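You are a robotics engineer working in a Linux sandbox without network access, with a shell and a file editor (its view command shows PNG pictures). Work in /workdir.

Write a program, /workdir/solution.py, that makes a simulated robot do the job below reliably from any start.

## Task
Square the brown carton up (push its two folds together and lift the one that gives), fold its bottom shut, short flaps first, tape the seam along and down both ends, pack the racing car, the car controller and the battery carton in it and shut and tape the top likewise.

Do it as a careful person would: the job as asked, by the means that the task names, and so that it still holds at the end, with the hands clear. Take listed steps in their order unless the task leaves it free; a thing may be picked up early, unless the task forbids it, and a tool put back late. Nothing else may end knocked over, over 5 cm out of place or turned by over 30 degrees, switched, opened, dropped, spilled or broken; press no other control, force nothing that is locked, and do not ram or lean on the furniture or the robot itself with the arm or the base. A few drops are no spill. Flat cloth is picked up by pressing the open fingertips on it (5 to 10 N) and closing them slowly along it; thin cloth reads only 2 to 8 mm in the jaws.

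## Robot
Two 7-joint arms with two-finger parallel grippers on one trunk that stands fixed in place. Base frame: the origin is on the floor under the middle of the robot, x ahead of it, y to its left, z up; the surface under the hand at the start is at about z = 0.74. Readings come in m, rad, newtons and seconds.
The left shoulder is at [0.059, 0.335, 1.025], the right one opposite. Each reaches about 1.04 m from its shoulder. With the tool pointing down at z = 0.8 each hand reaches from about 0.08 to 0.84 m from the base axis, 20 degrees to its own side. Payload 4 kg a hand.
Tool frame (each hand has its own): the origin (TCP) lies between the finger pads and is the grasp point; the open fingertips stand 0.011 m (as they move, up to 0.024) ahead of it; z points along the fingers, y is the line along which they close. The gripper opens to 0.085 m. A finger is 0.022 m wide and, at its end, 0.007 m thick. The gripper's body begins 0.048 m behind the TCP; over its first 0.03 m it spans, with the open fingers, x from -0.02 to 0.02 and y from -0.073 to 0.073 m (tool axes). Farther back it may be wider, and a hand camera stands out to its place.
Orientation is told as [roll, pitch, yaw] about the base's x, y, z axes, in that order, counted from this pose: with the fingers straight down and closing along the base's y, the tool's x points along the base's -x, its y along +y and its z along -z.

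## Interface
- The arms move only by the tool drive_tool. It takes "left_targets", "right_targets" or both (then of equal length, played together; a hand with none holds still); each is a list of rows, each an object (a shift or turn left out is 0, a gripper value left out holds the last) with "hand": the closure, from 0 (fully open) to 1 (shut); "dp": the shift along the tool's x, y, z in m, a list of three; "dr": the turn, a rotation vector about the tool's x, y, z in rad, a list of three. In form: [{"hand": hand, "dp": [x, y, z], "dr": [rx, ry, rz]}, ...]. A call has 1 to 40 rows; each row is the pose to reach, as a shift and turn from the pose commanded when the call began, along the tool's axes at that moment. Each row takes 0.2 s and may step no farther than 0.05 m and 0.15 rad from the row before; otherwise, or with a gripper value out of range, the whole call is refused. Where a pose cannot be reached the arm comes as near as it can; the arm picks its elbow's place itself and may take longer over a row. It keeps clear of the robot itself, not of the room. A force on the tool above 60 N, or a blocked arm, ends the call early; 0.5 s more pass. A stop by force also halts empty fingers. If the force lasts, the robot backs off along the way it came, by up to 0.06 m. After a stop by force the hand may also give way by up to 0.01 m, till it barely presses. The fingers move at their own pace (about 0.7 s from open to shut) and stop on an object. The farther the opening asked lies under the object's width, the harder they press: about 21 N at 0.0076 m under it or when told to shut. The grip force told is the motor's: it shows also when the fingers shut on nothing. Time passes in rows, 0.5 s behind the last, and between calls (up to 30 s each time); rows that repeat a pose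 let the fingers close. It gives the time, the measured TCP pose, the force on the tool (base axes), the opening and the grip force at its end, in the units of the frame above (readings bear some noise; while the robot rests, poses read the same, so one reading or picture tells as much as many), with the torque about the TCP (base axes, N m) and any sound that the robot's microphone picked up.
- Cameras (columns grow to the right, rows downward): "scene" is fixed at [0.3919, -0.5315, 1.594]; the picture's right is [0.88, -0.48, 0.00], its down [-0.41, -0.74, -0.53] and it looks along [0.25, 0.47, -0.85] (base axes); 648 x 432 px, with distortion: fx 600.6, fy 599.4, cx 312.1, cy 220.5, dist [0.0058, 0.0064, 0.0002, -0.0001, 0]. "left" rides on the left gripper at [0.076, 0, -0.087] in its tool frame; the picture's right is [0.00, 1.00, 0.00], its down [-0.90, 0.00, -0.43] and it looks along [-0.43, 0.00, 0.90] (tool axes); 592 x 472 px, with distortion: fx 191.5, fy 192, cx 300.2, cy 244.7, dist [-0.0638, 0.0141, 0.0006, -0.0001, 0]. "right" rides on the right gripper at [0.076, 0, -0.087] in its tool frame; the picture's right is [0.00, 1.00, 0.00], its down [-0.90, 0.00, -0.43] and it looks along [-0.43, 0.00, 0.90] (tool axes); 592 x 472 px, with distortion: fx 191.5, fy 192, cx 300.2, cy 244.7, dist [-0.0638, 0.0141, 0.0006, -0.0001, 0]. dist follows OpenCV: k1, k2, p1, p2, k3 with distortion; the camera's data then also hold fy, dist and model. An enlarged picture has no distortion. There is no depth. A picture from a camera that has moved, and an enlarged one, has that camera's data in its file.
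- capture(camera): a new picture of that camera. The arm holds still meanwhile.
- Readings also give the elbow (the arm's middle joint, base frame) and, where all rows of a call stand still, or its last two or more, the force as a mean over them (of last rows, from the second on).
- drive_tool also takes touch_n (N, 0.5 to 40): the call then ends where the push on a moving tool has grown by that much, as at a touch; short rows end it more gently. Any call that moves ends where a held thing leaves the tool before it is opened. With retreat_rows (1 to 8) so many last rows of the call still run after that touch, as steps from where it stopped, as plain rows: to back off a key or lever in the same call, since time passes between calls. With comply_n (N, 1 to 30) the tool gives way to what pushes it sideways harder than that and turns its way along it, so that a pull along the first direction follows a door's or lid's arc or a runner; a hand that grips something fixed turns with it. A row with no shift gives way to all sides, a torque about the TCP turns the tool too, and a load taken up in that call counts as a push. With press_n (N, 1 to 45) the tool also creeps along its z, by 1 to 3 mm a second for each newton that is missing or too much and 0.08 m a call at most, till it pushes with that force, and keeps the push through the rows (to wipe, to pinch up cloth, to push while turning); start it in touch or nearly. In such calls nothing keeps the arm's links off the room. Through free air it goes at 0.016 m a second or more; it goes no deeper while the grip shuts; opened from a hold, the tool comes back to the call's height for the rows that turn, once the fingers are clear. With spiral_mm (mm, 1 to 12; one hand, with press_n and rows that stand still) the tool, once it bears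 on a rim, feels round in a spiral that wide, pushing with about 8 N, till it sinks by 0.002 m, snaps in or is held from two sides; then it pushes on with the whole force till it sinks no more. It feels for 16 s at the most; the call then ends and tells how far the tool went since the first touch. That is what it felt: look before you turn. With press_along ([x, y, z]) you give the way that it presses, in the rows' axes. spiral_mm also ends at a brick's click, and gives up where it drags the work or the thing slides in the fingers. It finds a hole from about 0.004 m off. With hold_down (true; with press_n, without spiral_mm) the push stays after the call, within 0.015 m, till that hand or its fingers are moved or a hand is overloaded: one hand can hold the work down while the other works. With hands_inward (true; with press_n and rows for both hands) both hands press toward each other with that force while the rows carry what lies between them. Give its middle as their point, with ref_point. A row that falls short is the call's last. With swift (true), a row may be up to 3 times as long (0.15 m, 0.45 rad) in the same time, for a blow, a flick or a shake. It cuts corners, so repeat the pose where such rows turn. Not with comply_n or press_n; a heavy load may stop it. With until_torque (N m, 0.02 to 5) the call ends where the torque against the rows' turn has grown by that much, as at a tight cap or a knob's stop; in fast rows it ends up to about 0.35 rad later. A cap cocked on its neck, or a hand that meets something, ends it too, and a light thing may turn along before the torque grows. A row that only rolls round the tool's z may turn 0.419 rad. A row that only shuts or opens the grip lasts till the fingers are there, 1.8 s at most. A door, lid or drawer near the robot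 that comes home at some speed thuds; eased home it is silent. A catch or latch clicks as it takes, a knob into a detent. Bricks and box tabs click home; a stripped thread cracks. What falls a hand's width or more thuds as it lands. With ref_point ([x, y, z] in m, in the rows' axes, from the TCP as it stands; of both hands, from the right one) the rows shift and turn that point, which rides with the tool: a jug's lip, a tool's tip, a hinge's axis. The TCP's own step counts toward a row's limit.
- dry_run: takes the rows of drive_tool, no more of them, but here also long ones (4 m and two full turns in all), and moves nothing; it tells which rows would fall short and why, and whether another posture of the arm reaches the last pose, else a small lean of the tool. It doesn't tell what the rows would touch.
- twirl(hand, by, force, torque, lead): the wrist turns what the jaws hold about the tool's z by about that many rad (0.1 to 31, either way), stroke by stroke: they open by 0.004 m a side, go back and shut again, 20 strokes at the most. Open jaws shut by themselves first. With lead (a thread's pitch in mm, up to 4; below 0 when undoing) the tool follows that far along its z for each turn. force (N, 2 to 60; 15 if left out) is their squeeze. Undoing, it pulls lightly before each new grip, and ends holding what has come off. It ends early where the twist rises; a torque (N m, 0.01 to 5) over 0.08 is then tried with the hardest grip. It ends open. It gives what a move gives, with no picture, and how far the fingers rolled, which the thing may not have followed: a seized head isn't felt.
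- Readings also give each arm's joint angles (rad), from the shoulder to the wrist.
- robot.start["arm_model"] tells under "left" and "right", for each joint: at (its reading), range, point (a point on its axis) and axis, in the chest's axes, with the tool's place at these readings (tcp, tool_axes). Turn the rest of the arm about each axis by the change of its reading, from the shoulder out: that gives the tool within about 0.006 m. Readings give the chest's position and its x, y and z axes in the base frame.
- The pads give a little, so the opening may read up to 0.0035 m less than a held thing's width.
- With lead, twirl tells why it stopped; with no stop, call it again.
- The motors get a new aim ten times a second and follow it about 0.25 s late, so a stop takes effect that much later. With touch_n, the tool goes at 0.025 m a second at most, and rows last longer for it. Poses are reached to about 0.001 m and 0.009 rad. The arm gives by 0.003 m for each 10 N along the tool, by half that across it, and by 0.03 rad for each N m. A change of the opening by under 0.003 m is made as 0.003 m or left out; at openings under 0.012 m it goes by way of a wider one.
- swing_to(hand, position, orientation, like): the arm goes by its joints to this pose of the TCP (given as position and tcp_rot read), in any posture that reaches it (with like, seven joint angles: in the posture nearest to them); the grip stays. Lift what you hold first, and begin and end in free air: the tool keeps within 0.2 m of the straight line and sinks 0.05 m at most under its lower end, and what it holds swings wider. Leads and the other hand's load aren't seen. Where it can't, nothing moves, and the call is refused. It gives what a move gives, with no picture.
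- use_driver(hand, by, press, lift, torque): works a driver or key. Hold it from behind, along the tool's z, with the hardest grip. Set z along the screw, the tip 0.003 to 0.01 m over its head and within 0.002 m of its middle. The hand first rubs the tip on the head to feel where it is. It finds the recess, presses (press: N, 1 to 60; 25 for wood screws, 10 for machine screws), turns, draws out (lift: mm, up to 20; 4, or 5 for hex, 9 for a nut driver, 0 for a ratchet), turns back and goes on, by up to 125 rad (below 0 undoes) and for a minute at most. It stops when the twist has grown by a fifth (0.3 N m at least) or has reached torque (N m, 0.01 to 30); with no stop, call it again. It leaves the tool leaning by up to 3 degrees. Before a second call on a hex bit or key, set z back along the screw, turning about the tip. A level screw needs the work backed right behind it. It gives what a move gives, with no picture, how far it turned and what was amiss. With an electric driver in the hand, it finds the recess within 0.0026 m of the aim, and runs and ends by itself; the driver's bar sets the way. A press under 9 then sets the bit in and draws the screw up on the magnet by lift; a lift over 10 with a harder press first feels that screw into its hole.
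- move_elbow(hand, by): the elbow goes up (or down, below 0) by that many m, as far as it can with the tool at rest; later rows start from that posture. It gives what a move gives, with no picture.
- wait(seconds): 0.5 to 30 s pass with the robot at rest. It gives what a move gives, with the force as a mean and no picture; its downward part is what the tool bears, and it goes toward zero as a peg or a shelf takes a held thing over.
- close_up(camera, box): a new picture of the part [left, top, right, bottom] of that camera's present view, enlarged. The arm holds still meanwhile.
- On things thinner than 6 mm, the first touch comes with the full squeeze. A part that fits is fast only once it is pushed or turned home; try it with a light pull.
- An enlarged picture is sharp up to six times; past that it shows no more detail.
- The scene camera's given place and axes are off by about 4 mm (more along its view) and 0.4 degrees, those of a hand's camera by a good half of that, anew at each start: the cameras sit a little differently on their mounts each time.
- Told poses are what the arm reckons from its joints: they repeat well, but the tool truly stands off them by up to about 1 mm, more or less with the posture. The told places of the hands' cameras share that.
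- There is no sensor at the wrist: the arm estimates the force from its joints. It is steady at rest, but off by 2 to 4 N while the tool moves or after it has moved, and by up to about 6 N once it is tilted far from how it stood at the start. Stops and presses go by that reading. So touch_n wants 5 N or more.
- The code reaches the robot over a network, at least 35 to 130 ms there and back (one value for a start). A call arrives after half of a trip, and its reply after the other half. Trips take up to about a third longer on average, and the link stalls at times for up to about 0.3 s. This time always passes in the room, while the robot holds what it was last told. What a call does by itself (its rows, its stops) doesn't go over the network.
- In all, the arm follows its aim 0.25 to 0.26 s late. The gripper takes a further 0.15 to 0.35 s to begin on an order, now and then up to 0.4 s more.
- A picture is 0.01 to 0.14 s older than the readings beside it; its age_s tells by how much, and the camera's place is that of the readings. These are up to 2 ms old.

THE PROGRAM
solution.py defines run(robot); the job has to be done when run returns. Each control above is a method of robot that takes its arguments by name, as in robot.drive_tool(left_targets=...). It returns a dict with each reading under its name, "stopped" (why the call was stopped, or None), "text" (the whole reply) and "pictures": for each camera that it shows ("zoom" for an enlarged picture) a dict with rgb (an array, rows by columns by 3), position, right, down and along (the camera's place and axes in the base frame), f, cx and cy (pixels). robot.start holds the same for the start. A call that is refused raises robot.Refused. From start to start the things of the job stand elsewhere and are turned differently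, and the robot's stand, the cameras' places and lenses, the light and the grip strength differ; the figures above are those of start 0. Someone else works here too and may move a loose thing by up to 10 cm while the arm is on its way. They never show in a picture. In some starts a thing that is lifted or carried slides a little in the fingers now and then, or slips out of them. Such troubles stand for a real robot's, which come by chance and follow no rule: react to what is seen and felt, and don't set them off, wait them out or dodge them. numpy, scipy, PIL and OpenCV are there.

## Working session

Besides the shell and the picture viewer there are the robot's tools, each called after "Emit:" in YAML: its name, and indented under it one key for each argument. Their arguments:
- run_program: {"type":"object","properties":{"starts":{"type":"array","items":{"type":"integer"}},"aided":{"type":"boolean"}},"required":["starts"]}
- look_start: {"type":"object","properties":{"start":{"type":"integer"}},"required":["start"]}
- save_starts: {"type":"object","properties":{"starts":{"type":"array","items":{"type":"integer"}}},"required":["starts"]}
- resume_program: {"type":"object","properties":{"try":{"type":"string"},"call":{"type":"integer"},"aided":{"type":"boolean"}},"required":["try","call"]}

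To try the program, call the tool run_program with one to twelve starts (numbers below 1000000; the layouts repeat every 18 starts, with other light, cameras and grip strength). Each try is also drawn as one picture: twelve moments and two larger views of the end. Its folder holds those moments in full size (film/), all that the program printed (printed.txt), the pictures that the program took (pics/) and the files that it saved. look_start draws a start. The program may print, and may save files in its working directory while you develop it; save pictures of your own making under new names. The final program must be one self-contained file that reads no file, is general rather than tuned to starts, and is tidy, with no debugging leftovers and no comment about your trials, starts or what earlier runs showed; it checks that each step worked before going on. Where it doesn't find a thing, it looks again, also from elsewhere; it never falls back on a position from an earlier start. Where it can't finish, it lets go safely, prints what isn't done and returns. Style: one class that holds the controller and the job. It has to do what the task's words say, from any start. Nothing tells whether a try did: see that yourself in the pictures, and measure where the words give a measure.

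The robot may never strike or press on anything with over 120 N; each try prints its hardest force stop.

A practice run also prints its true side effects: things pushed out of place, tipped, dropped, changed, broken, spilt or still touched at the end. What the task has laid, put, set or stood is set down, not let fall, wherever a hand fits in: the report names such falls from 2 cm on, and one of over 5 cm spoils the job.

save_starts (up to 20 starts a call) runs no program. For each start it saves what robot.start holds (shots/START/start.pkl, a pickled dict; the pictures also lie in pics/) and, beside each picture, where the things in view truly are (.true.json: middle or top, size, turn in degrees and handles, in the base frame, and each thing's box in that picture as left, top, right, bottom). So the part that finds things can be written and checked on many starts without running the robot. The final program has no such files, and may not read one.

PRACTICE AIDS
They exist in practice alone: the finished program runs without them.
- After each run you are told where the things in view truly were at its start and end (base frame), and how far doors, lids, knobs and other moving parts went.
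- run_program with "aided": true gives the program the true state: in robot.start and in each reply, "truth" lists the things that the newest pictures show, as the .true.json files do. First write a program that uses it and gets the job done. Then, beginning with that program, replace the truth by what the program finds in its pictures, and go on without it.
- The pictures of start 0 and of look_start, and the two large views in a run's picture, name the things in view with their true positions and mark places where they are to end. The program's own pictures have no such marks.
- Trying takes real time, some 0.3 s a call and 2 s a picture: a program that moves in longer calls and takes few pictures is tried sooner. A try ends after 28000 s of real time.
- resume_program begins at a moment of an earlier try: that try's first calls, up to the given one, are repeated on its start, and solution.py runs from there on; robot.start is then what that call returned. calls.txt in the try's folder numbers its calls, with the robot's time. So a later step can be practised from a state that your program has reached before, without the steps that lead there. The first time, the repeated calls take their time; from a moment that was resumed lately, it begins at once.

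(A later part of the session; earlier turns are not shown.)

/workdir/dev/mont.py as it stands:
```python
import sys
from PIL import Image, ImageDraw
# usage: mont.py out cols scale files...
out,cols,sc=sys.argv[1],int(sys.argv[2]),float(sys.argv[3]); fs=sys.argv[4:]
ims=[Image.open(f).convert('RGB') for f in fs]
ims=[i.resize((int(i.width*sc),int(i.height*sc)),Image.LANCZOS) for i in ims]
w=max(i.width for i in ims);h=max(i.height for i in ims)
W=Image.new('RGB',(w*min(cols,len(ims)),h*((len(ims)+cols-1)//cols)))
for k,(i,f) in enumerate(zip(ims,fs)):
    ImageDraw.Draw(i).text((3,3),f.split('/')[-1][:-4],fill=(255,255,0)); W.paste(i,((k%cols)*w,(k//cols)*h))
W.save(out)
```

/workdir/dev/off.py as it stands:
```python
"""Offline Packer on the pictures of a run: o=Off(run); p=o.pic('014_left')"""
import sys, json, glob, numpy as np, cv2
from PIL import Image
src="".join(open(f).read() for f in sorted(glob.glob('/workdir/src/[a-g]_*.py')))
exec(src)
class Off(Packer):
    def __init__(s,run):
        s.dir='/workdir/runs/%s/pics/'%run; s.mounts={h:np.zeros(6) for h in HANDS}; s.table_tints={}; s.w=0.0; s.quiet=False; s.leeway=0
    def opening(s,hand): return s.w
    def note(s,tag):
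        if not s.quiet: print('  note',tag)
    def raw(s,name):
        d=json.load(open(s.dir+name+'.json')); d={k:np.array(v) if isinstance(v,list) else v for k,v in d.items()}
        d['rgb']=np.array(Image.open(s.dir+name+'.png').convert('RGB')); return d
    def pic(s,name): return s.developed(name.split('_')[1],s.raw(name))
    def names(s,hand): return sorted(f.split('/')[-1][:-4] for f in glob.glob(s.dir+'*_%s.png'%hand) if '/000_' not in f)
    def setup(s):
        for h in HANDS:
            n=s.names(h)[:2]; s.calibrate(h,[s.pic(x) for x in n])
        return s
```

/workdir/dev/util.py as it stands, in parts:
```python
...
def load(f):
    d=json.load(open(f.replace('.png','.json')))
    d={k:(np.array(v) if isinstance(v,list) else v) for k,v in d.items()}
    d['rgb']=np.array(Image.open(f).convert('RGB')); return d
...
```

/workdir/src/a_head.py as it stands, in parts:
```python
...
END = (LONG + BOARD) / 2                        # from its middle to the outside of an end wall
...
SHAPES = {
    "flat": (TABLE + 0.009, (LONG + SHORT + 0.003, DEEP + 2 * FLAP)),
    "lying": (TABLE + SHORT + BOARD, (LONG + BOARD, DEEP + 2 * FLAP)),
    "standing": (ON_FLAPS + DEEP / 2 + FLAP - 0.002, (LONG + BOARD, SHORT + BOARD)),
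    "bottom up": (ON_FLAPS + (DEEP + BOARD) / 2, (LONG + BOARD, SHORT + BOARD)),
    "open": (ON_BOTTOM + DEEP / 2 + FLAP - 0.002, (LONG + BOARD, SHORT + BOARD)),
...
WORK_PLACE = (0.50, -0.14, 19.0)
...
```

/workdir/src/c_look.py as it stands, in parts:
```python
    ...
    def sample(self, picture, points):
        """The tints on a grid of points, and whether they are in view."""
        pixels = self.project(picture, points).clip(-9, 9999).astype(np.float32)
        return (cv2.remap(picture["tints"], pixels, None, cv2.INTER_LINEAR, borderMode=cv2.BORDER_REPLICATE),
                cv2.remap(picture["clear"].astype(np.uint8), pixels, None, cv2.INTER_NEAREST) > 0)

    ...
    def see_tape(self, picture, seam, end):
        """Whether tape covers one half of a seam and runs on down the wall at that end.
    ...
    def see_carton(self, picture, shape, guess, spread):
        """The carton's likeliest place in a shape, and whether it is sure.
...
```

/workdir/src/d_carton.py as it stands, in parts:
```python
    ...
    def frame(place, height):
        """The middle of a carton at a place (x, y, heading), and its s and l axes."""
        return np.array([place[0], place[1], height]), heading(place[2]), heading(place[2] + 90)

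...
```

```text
truly, at the start (base frame, m): brown carton middle [0.652, -0.14, 0.742], turned -82.0 degrees; racing car middle [0.596, 0.073, 0.758], turned 126.0 degrees; brown carton inside top [0.608, -0.146, 0.828], turned -82.0 degrees; car controller middle [0.718, 0.102, 0.756], turned 115.0 degrees; battery carton middle [0.861, 0.111, 0.766], turned 143.0 degrees; brown carton back bottom flap middle [0.584, -0.321, 0.752], turned to 0.0 degrees (shut 90.0, open 0.0); brown carton back wall middle [0.677, -0.308, 0.752], turned to 178.0 degrees (shut 90.0, open 0.0); brown carton front bottom flap middle [0.559, -0.153, 0.742], turned to 0.0 degrees (shut 90.0, open 0.0); brown carton left bottom flap middle [0.558, -0.118, 0.749], turned to 0.0 degrees (shut 90.0, open 0.0); red tape gun middle [0.591, -0.563, 0.769], turned 28.0 degrees; brown carton back top flap middle [0.77, -0.294, 0.752], turned to 0.0 degrees (shut 90.0, open 0.0); brown carton left wall middle [0.647, -0.105, 0.749], turned to 2.0 degrees (shut 90.0, open 0.0); brown carton front top flap middle [0.745, -0.126, 0.742], turned to 0.0 degrees (shut 90.0, open 0.0); brown carton left top flap middle [0.736, -0.092, 0.749], turned to 0.0 degrees (shut 90.0, open 0.0); spoiler middle [0.665, 0.255, 0.771], turned -90.0 degrees; lamp bar middle [0.62, 0.328, 0.76], turned -90.0 degrees
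truly, at the end (base frame, m): brown carton middle [0.474, -0.058, 0.792], turned 19.0 degrees; spoiler middle [0.665, 0.255, 0.771], turned -90.0 degrees; lamp bar middle [0.62, 0.328, 0.76], turned -90.0 degrees; red tape gun middle [0.593, -0.563, 0.769], turned 29.0 degrees; bumper middle [0.62, 0.392, 0.762], turned -90.0 degrees; aerial tube middle [0.7, 0.385, 0.818], turned -90.0 degrees; brown carton back top flap middle [0.513, -0.183, 0.843], turned to 90.2 degrees (shut 90.0, open 0.0); brown carton back wall middle [0.527, -0.224, 0.792], turned to 89.2 degrees (shut 90.0, open 0.0); bumper middle [0.62, 0.442, 0.762], turned -90.0 degrees; brown carton left top flap middle [0.426, -0.167, 0.839], turned to 90.0 degrees (shut 90.0, open 0.0); brown carton front top flap middle [0.488, -0.099, 0.843], turned to 90.3 degrees (shut 90.0, open 0.0); brown carton left wall middle [0.385, -0.18, 0.792], turned to 90.8 degrees (shut 90.0, open 0.0); brown carton right top flap middle [0.575, -0.115, 0.839], turned to 90.0 degrees (shut 90.0, open 0.0); truck body middle [0.793, 0.335, 0.784], turned -90.0 degrees
truly, parts that move: brown carton back bottom flap turns from 90 (shut) to 0 (open) degrees: 0 at the start, -1.4 to 90.3 on the way, 90 at the end; brown carton back wall turns from 90 (shut) to 0 (open) degrees: 178 at the start, 46.6 to 178 on the way, 89.2 at the end; brown carton front bottom flap turns from 90 (shut) to 0 (open) degrees: 0 at the start, -1.5 to 90.3 on the way, 90 at the end; brown carton left bottom flap turns from 90 (shut) to 0 (open) degrees: 0 at the start, 0 to 91.3 on the way, 89.7 at the end; brown carton back top flap turns from 90 (shut) to 0 (open) degrees: 0 at the start, -0.9 to 90.3 on the way, 90.2 at the end; brown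 carton left wall turns from 90 (shut) to 0 (open) degrees: 2 at the start, 2 to 133.4 on the way, 90.8 at the end; brown carton front top flap turns from 90 (shut) to 0 (open) degrees: 0 at the start, -1.4 to 90.3 on the way, 90.3 at the end; brown carton left top flap turns from 90 (shut) to 0 (open) degrees: 0 at the start, 0 to 91.3 on the way, 90 at the end
The carton is packed and taped.

start 104: the program ran to its end; ended at 945 s after 459 calls; force stops 0; side effects: none; picture: runs/086_start104/film.png
truly, at the start (base frame, m): racing car middle [0.476, -0.004, 0.758], turned 29.0 degrees; brown carton inside top [0.485, -0.299, 0.828], turned -137.0 degrees; car controller middle [0.72, 0.024, 0.756], turned -158.0 degrees; battery carton middle [0.691, -0.064, 0.766], turned 147.0 degrees; spoiler middle [0.565, 0.155, 0.771], turned -90.0 degrees; brown carton front bottom flap middle [0.451, -0.263, 0.742], turned to 0.0 degrees (shut 90.0, open 0.0); brown carton back bottom flap middle [0.328, -0.38, 0.752], turned to 0.0 degrees (shut 90.0, open 0.0); brown carton left bottom flap middle [0.479, -0.242, 0.749], turned to 0.0 degrees (shut 90.0, open 0.0); brown carton back wall middle [0.392, -0.448, 0.752], turned to 178.0 degrees (shut 90.0, open 0.0); brown carton left wall middle [0.541, -0.307, 0.749], turned to 2.0 degrees (shut 90.0, open 0.0); lamp bar middle [0.52, 0.228, 0.76], turned -90.0 degrees; brown carton right bottom flap middle [0.305, -0.407, 0.745], turned to -0.0 degrees (shut 90.0, open 0.0); brown carton right wall middle [0.367, -0.473, 0.745], turned to 2.0 degrees (shut 90.0, open 0.0); brown carton left top flap middle [0.603, -0.373, 0.749], turned to 0.0 degrees (shut 90.0, open 0.0); brown carton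 front top flap middle [0.58, -0.4, 0.742], turned to 0.0 degrees (shut 90.0, open 0.0); brown carton back top flap middle [0.457, -0.516, 0.752], turned to 0.0 degrees (shut 90.0, open 0.0)
truly, at the end (base frame, m): brown carton middle [0.476, -0.061, 0.792], turned 18.0 degrees; aerial tube middle [0.6, 0.285, 0.818], turned -90.0 degrees; lamp bar middle [0.52, 0.228, 0.76], turned -90.0 degrees; bumper middle [0.52, 0.292, 0.762], turned -90.0 degrees; spoiler middle [0.565, 0.155, 0.771], turned -90.0 degrees; truck body middle [0.693, 0.235, 0.784], turned -90.0 degrees; red tape gun middle [0.571, -0.628, 0.769], turned 25.0 degrees; brown carton back top flap middle [0.514, -0.185, 0.843], turned to 90.2 degrees (shut 90.0, open 0.0); brown carton back wall middle [0.527, -0.226, 0.792], turned to 89.3 degrees (shut 90.0, open 0.0); brown carton left top flap middle [0.427, -0.169, 0.839], turned to 90.0 degrees (shut 90.0, open 0.0); brown carton front top flap middle [0.489, -0.102, 0.843], turned to 90.3 degrees (shut 90.0, open 0.0); post stopper middle [0.71, 0.397, 0.761], turned -90.0 degrees; brown carton left wall middle [0.386, -0.181, 0.792], turned to 90.7 degrees (shut 90.0, open 0.0); truck chassis middle [0.583, 0.54, 0.806], turned -90.0 degrees; brown carton right top flap middle [0.576, -0.119, 0.839], turned to 90.0 degrees (shut 90.0, open 0.0)
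truly, parts that move: brown carton front bottom flap turns from 90 (shut) to 0 (open) degrees: 0 at the start, -1.5 to 90.3 on the way, 90 at the end; brown carton back bottom flap turns from 90 (shut) to 0 (open) degrees: 0 at the start, -1.5 to 90.3 on the way, 90 at the end; brown carton left bottom flap turns from 90 (shut) to 0 (open) degrees: 0 at the start, 0 to 91.3 on the way, 89.7 at the end; brown carton back wall turns from 90 (shut) to 0 (open) degrees: 178 at the start, 46.7 to 178 on the way, 89.3 at the end; brown carton left wall turns from 90 (shut) to 0 (open) degrees: 2 at the start, 2 to 133.3 on the way, 90.7 at the end; brown carton right bottom flap turns from 90 (shut) to 0 (open) degrees: -0 at the start, -0 to 91.4 on the way, 89.7 at the end; brown carton right wall turns from 90 (shut) to 0 (open) degrees: 2 at the start, 2 to 133.3 on the way, 90.7 at the end; brown carton left top flap turns from 90 (shut) to 0 (open) degrees: 0 at the start, 0 to 91.2 on the way, 90 at the end
Trouble: a move ended early: the racing car slipped out of the fingers
Trouble: the tape does not cover the seam and both ends
Trouble: the tape does not cover the seam and both ends
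The carton is packed and taped.

start 105: the program ran to its end; ended at 907 s after 469 calls; force stops 0; side effects: none; picture: runs/086_start105/film.png
truly, at the start (base frame, m): racing car middle [0.47, 0.202, 0.758], turned -168.0 degrees; brown carton inside top [0.556, -0.111, 0.828], turned 172.0 degrees; car controller middle [0.624, 0.054, 0.756], turned 161.0 degrees; battery carton middle [0.69, 0.177, 0.766], turned -81.0 degrees; brown carton left wall middle [0.584, -0.16, 0.749], turned to 2.0 degrees (shut 90.0, open 0.0); brown carton left top flap middle [0.571, -0.249, 0.749], turned to 0.0 degrees (shut 90.0, open 0.0); brown carton front top flap middle [0.536, -0.248, 0.742], turned to 0.0 degrees (shut 90.0, open 0.0); brown carton back wall middle [0.381, -0.13, 0.752], turned to 178.0 degrees (shut 90.0, open 0.0); brown carton back top flap middle [0.368, -0.223, 0.752], turned to 0.0 degrees (shut 90.0, open 0.0); brown carton left bottom flap middle [0.597, -0.071, 0.749], turned to 0.0 degrees (shut 90.0, open 0.0); brown carton front bottom flap middle [0.563, -0.062, 0.742], turned to 0.0 degrees (shut 90.0, open 0.0); brown carton back bottom flap middle [0.395, -0.037, 0.752], turned to 0.0 degrees (shut 90.0, open 0.0); spoiler middle [0.665, 0.305, 0.771], turned -90.0 degrees; lamp bar middle [0.62, 0.378, 0.76], turned -90.0 degrees; carton leaflet middle [0.913, -0.158, 0.873], turned -83.0 degrees; bumper middle [0.62, 0.442, 0.762], turned -90.0 degrees
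truly, at the end (base frame, m): brown carton middle [0.471, -0.062, 0.792], turned 17.0 degrees; spoiler middle [0.665, 0.305, 0.771], turned -90.0 degrees; lamp bar middle [0.62, 0.378, 0.76], turned -90.0 degrees; brown carton back top flap middle [0.509, -0.187, 0.843], turned to 90.1 degrees (shut 90.0, open 0.0); brown carton back wall middle [0.521, -0.228, 0.792], turned to 90.0 degrees (shut 90.0, open 0.0); bumper middle [0.62, 0.442, 0.762], turned -90.0 degrees; brown carton left top flap middle [0.421, -0.168, 0.839], turned to 90.0 degrees (shut 90.0, open 0.0); aerial tube middle [0.7, 0.435, 0.818], turned -90.0 degrees; brown carton front top flap middle [0.484, -0.103, 0.843], turned to 90.3 degrees (shut 90.0, open 0.0); bumper middle [0.62, 0.492, 0.762], turned -90.0 degrees; brown carton left wall middle [0.38, -0.181, 0.792], turned to 90.0 degrees (shut 90.0, open 0.0); brown carton right top flap middle [0.572, -0.122, 0.839], turned to 90.0 degrees (shut 90.0, open 0.0)
truly, parts that move: brown carton left wall turns from 90 (shut) to 0 (open) degrees: 2 at the start, 2 to 133.6 on the way, 90 at the end; brown carton left top flap turns from 90 (shut) to 0 (open) degrees: 0 at the start, 0 to 90.8 on the way, 90 at the end; brown carton front top flap turns from 90 (shut) to 0 (open) degrees: 0 at the start, -1.4 to 90.3 on the way, 90.3 at the end; brown carton back wall turns from 90 (shut) to 0 (open) degrees: 178 at the start, 46.4 to 178 on the way, 90 at the end; brown carton back top flap turns from 90 (shut) to 0 (open) degrees: 0 at the start, -1.1 to 90.3 on the way, 90.1 at the end; brown carton left bottom flap turns from 90 (shut) to 0 (open) degrees: 0 at the start, 0 to 90.8 on the way, 89.7 at the end; brown carton front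 bottom flap turns from 90 (shut) to 0 (open) degrees: 0 at the start, -1.4 to 90.3 on the way, 90 at the end; brown carton back bottom flap turns from 90 (shut) to 0 (open) degrees: 0 at the start, -1.5 to 90.3 on the way, 90 at the end
Trouble: a move ended early: the tape gun slipped out of the fingers
Trouble: the tape does not cover the seam and both ends
Trouble: a move ended early: the tape gun slipped out of the fingers
The carton is packed and taped.
```

```bash
cd /workdir; cat dev/vf.py; cd dev; python3 vf.py 086; ls ../runs/086_start104 ../runs/086_start104/pics | head -120
```

```text
# vf.py RUNPREFIX : goods inside and rectified tape (whole seam and both end walls) of final-build runs -> tmp/m.png
from off import *
import os
rows=[]
for d in [d for a in sys.argv[1:] for d in sorted(glob.glob('/workdir/runs/'+a+'*'))]:
    r=os.path.basename(d); o=Off(r); o.quiet=True; o.setup()
    names=sorted(o.names('left')+o.names('right')); pos={n:np.array(json.load(open(o.dir+n+'.json'))['position']) for n in names}
    near=[i for i,n in enumerate(names) if 'left' in n and pos[n][0]<0.36 and -0.3<pos[n][1]<-0.15 and pos[n][2]<1.16]
    near=[i for i in near if i-1 not in near]
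    cells=[]
    def strip(i,shape):
        place,sure=o.see_carton(o.pic(names[i-1]),shape,WORK_PLACE,16); top,S,l=o.frame(place,SHAPES[shape][0]); parts=[]
        j=next(k for k in range(i,len(names)) if 'right' in names[k])
        for n,end in ((names[j-1],-1),(names[j],1)):
            pic=o.pic(n); run=np.arange(-END,0.10,0.001)[:,None,None]; ac=np.arange(-0.04,0.04,0.001)[:,None]
            px=o.project(pic,top+end*(END+run.clip(None,0))*S-run.clip(0)*Z+ac*l).astype(np.float32)
            im=cv2.remap(pic['rgb'],px,None,cv2.INTER_CUBIC).astype(float); e=int(END*1000)
            for a in (slice(0,e),slice(e+4,None)): im[a]*=150/np.median(im[a])
            im=im.clip(0,255).astype(np.uint8)
            for k in range(0,101,20): cv2.line(im,(0,e+k),(6,e+k),(0,255,0),1)
            parts.append(im[::-1] if end<0 else im)
        return np.ascontiguousarray(np.vstack(parts).transpose(1,0,2))
    hov=max(i for i,n in enumerate(names) if 'left' in n and pos[n][1]>0.1)
    try:
        b=strip(max(i for i in near if i<hov),'bottom up'); t=strip(near[-1],'shut')
        pic=o.pic(names[hov+2]); m,S,l=o.frame(WORK_PLACE,TABLE+0.035)
        a=np.arange(-0.15,0.15,0.00135)[:,None]; c=np.arange(0.108,-0.108,-0.00135)[:160,None,None]
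        g=cv2.remap(pic['rgb'],o.project(pic,m+a*S+c*l).astype(np.float32),None,cv2.INTER_CUBIC); g=np.clip(g*(110/np.median(g)),0,255).astype(np.uint8)
        im=np.hstack([g,np.vstack([b,t])[:160]]); cv2.putText(im,r[9:],(2,14),0,0.5,(0,255,255),2); rows.append(np.pad(im,((0,4),(0,6),(0,0))))
    except Exception as e: print(r,'failed',repr(e))
while len(rows)%2: rows.append(rows[0]*0)
Image.fromarray(np.vstack([np.hstack(rows[i:i+2]) for i in range(0,len(rows),2)])).save('/workdir/tmp/m.png')
../runs/086_start104:
calls.txt
film
film.png
pics
printed.txt
solution.py

../runs/086_start104/pics:
000_left.json
000_left.png
000_right.json
000_right.png
000_scene.json
000_scene.png
007_left.json
007_left.png
008_right.json
008_right.png
011_left.json
011_left.png
012_right.json
012_right.png
015_left.json
015_left.png
019_left.json
019_left.png
033_left.json
033_left.png
035_left.json
035_left.png
039_left.json
039_left.png
052_left.json
052_left.png
055_left.json
055_left.png
069_left.json
069_left.png
073_left.json
073_left.png
089_right.json
089_right.png
091_right.json
091_right.png
100_right.json
100_right.png
117_right.json
117_right.png
119_right.json
119_right.png
134_right.json
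134_right.png
136_right.json
136_right.png
146_right.json
146_right.png
166_right.json
166_right.png
168_right.json
168_right.png
170_right.json
170_right.png
173_right.json
173_right.png
177_right.json
177_right.png
181_right.json
181_right.png
183_right.json
183_right.png
194_right.json
194_right.png
205_right.json
205_right.png
214_right.json
214_right.png
216_left.json
216_left.png
219_right.json
219_right.png
221_right.json
221_right.png
231_right.json
231_right.png
233_right.json
233_right.png
236_right.json
236_right.png
239_right.json
239_right.png
244_right.json
244_right.png
246_right.json
246_right.png
258_right.json
258_right.png
268_right.json
268_right.png
277_right.json
277_right.png
279_left.json
279_left.png
281_right.json
281_right.png
283_right.json
283_right.png
293_right.json
293_right.png
295_right.json
295_right.png
298_right.json
298_right.png
302_right.json
302_right.png
306_right.json
306_right.png
308_right.json
308_right.png
320_right.json
```

View /workdir/tmp/m.png

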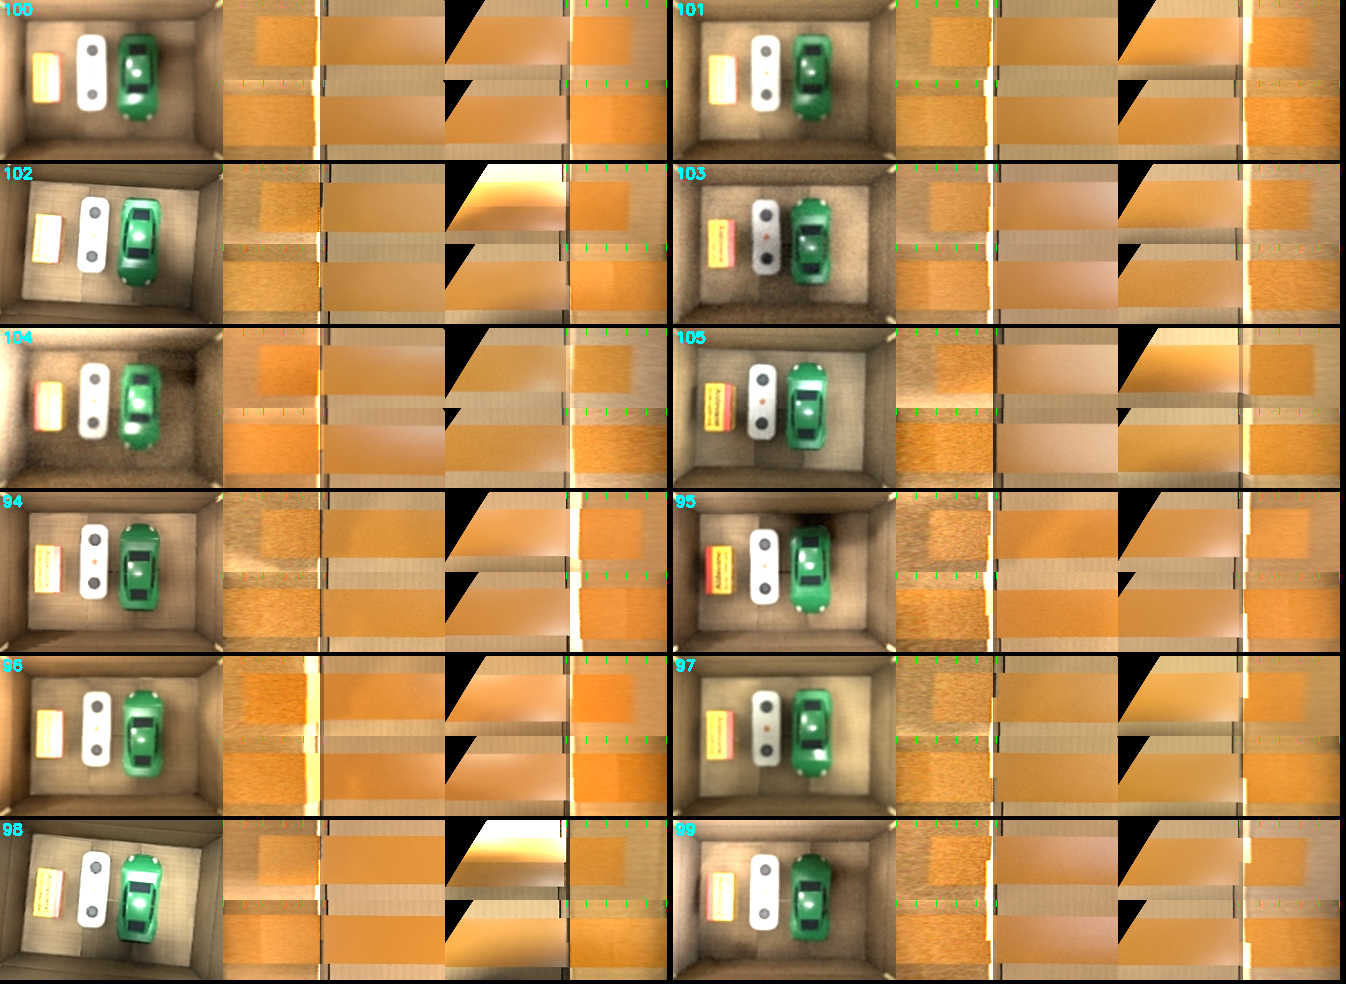

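View /workdir/runs/086_start104/film.png

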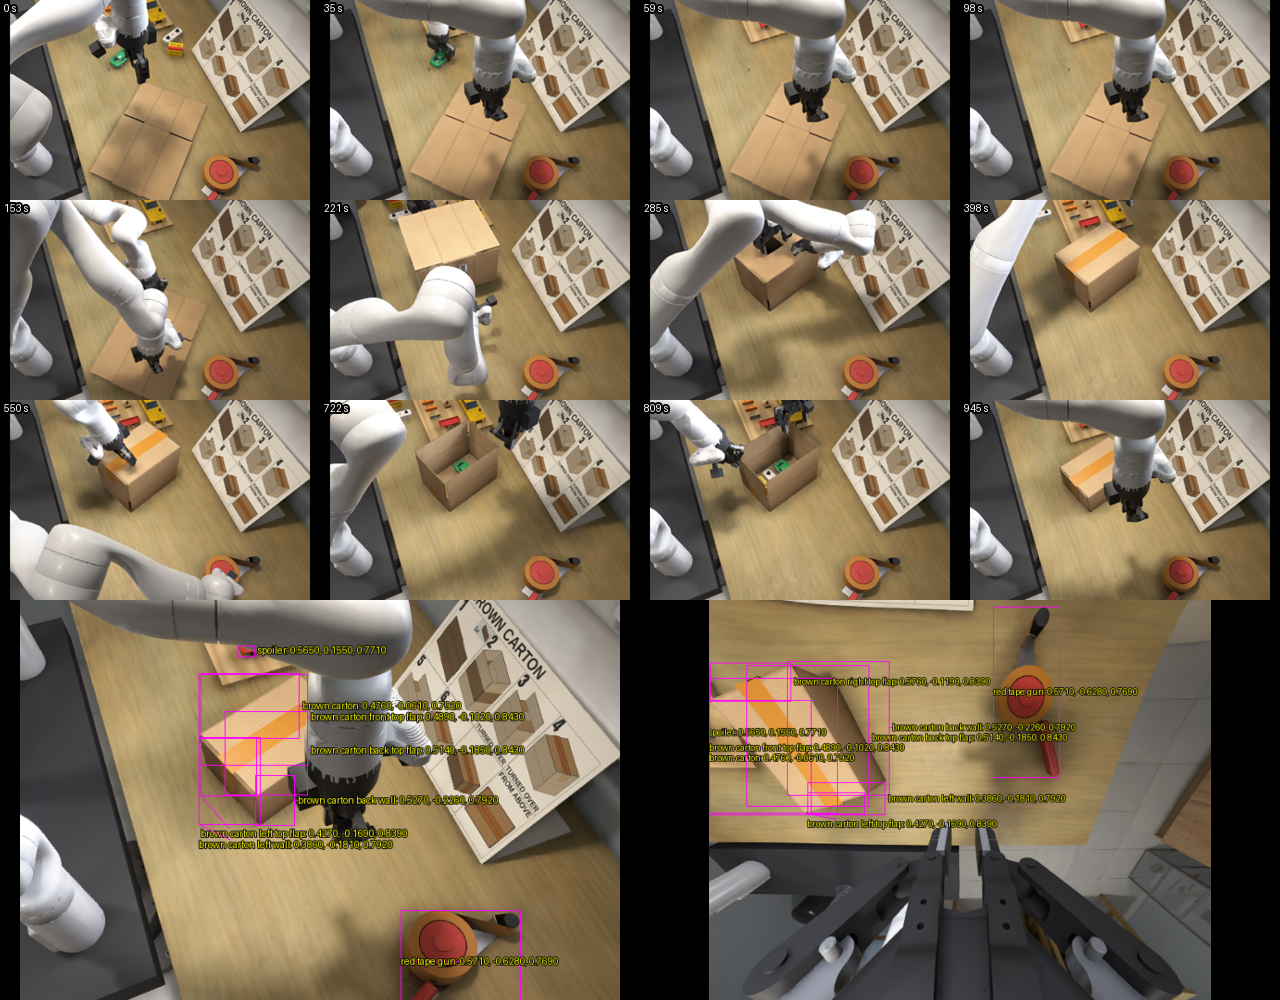

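```bash
cd /workdir/dev; cat > tchk.py <<'EOF'
# tchk.py RUN : re-run the tape checks of a final-build run offline, with their numbers
from off import *
import os
def values(o,picture,seam,end):
    top,s,l=seam
    run = np.r_[np.arange(-END, -0.006, 0.002), np.arange(0.012, 0.04, 0.001)][:, None, None]
    across = np.array([-0.046, -0.038, -0.014, -0.007, 0.007, 0.014, 0.038, 0.046])[:, None]
    tints, _ = o.sample(picture, top + end * (END + run.clip(None, 0)) * s - run.clip(0) * Z + across * l)
    tape = np.median(tints[:, 2:6], axis=1)
    darker = (tape - np.median(tints[:, [0, 1, 6, 7]], axis=1)) @ (X + Y)
    glossy = tape[:, 2] - tints[:, [1, 6], 2].max(axis=1)
    return np.array([np.median(p) for p in np.array_split(np.maximum(darker, glossy), 9)])
def checks(r):
    o=Off(r); o.quiet=True; o.setup()
    names=sorted(o.names('left')+o.names('right')); pos={n:np.array(json.load(open(o.dir+n+'.json'))['position']) for n in names}
    near=[i for i,n in enumerate(names) if 'left' in n and pos[n][0]<0.36 and -0.3<pos[n][1]<-0.15 and pos[n][2]<1.18]
    hov=max(i for i,n in enumerate(names) if 'left' in n and pos[n][1]>0.1)
    for i in [i for i in near if i-1 not in near]:
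        shape='bottom up' if i<hov else 'shut'
        place,sure=o.see_carton(o.pic(names[i-1]),shape,WORK_PLACE,16); seam=o.frame(place,SHAPES[shape][0])
        k=i
        while k<len(names):
            n=names[k]; end=-1 if 'left' in n else 1
            if end==1 and not (pos[n][0]>0.63 and pos[n][1]>-0.2): break
            if end==-1 and k not in near: break
            yield o,n,seam,end
            k+=1
if __name__=='__main__':
  for d in [d for a in sys.argv[1:] for d in sorted(glob.glob('/workdir/runs/'+a+'*'))]:
    r=os.path.basename(d)
    for o,n,seam,end in checks(r):
        p=o.pic(n); print(r,n,o.see_tape(p,seam,end),values(o,p,seam,end).round(2))
EOF
python3 tchk.py 086_start104 086_start105; cd ..; python3 dev/mont.py tmp/m.png 3 0.8 runs/086_start104/pics/{216_left,219_right,221_right,279_left,281_right,283_right}.png
```

```text
086_start104 216_left True [0.2  0.24 0.3  0.38 0.49 0.56 0.64 0.59 0.55]
086_start104 219_right False [0.62 0.59 0.54 0.45 0.33 0.24 0.73 0.05 0.01]
086_start104 221_right False [0.56 0.51 0.44 0.34 0.24 0.2  0.67 0.17 0.01]
086_start104 279_left True [0.21 0.26 0.33 0.42 0.51 0.57 0.64 0.57 0.56]
086_start104 281_right False [0.65 0.63 0.56 0.47 0.33 0.24 0.82 0.58 0.02]
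086_start104 283_right False [0.56 0.52 0.45 0.34 0.26 0.21 0.64 0.61 0.14]
086_start104 341_left True [0.23 0.26 0.33 0.42 0.51 0.57 0.65 0.58 0.56]
086_start104 343_right True [0.64 0.62 0.56 0.49 0.35 0.25 0.84 0.82 0.79]
086_start104 506_left True [0.09 0.15 0.24 0.35 0.48 0.57 0.58 0.54 0.52]
086_start104 508_right True [0.69 0.66 0.61 0.54 0.4  0.26 0.78 0.74 0.69]
086_start105 240_left False [ 0.01 -0.01 -0.01 -0.   -0.01  0.    0.46  0.47  0.47]
086_start105 242_left False [ 0.   -0.01 -0.01 -0.01 -0.01 -0.    0.54  0.49  0.46]
086_start105 300_left True [0.26 0.22 0.17 0.11 0.23 0.34 0.51 0.45 0.48]
086_start105 302_right True [0.78 0.77 0.74 0.67 0.57 0.44 0.81 0.79 0.77]
086_start105 517_left True [0.28 0.27 0.22 0.17 0.13 0.27 0.51 0.45 0.46]
086_start105 519_right True [0.73 0.68 0.63 0.58 0.52 0.43 0.83 0.78 0.75]
```

View /workdir/tmp/m.png

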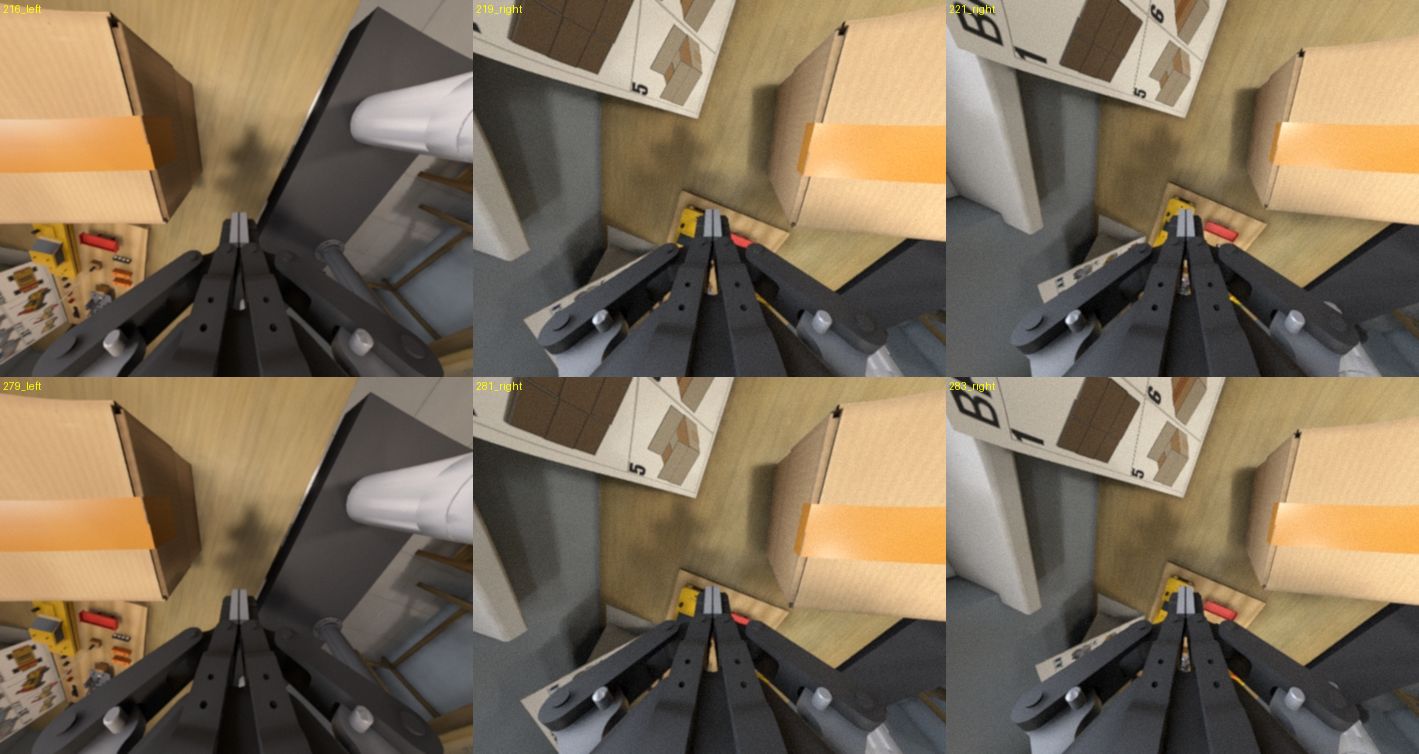

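```bash
cd /workdir; sed -n 160,215p runs/086_start104/calls.txt | cut -c1-260; cd dev; python3 - <<'EOF'
from off import *
o=Off('086_start104'); o.quiet=False; o.setup(); print(o.mounts)
for n in ['146_right','166_right','168_right','170_right','214_right','231_right','233_right','277_right','293_right','295_right']:
    p=o.pic(n)
    for sp in (6,16):
        sh='standing' if n[:3]=='146' else 'bottom up'
        pl,su=o.see_carton(p,sh,WORK_PLACE,sp); print(n,sp,np.round(pl,4),su)
EOF
```

```text
160 356.1 s drive_tool
161 357.3 s drive_tool
162 359.5 s drive_tool
163 360.4 s drive_tool
164 361.2 s drive_tool
165 362.3 s drive_tool
166 364.3 s drive_tool
167 366.6 s drive_tool
168 370.0 s drive_tool
169 370.0 s capture
170 371.6 s drive_tool
171 376.4 s drive_tool
172 379.3 s drive_tool
173 381.3 s drive_tool
174 382.0 s drive_tool
175 386.2 s drive_tool
176 389.6 s drive_tool
177 389.6 s capture
178 394.1 s drive_tool
179 394.1 s capture
180 398.3 s drive_tool
181 398.3 s capture
182 400.1 s drive_tool
183 400.1 s capture
184 401.3 s drive_tool
185 402.5 s drive_tool
186 403.2 s drive_tool
187 406.4 s drive_tool
188 410.6 s drive_tool
189 413.7 s drive_tool
190 416.0 s drive_tool
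191 420.3 s drive_tool
192 420.3 s capture
193 423.9 s drive_tool
194 424.0 s capture
195 426.1 s drive_tool
196 428.4 s drive_tool
197 428.5 s capture
198 431.8 s drive_tool
199 433.2 s drive_tool
200 433.2 s capture
201 438.8 s drive_tool
202 439.9 s drive_tool
203 442.9 s drive_tool
204 442.9 s capture
205 445.3 s drive_tool
206 445.4 s capture
207 446.8 s drive_tool
208 449.3 s drive_tool
209 450.9 s drive_tool
210 454.2 s drive_tool
211 455.8 s drive_tool
212 458.1 s drive_tool
213 461.9 s drive_tool
214 464.7 s drive_tool
215 466.9 s drive_tool
  note mount left [ 1.65777264  0.59200486  0.22731114 -0.89832739  0.67382935  0.31407926] 101 of 116
  note mount right [ 1.67395185 -0.34148669 -0.11268443 -2.01471355 -0.41720668 -0.20527465] 104 of 178
{'left': array([ 0.00165777,  0.000592  ,  0.00022731, -0.00089833,  0.00067383,
        0.00031408]), 'right': array([ 0.00167395, -0.00034149, -0.00011268, -0.00201471, -0.00041721,
       -0.00020527])}
146_right 6 [ 0.5001 -0.1406 18.8048] True
146_right 16 [ 0.5001 -0.1406 18.8048] True
166_right 6 [ 0.5011 -0.1469 20.0553] True
166_right 16 [ 0.5012 -0.1468 19.9711] True
168_right 6 [ 0.501  -0.147  20.0876] True
168_right 16 [ 0.501  -0.147  20.0876] True
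170_right 6 [ 0.5013 -0.1558 20.8617] False
170_right 16 [ 0.4732 -0.1745  9.408 ] False
214_right 6 [ 0.5006 -0.1436 19.7085] True
214_right 16 [ 0.5006 -0.1436 19.7085] True
231_right 6 [ 0.5006 -0.1454 19.8857] True
231_right 16 [ 0.5006 -0.1454 19.8857] True
233_right 6 [ 0.4971 -0.148  25.    ] False
233_right 16 [ 0.4721 -0.1741 12.6441] False
277_right 6 [ 0.4988 -0.146  19.5645] True
277_right 16 [ 0.4988 -0.146  19.5645] True
293_right 6 [ 0.5007 -0.1459 20.5115] True
293_right 16 [ 0.5007 -0.1459 20.5115] True
295_right 6 [ 0.4944 -0.1492 25.    ] False
295_right 16 [ 0.4717 -0.1761 10.1855] False
```

```bash
cd /workdir; python3 dev/mont.py tmp/m.png 3 0.8 runs/086_start104/pics/{166_right,168_right,170_right,181_right,183_right,194_right}.png
```

```text
(no output)
```

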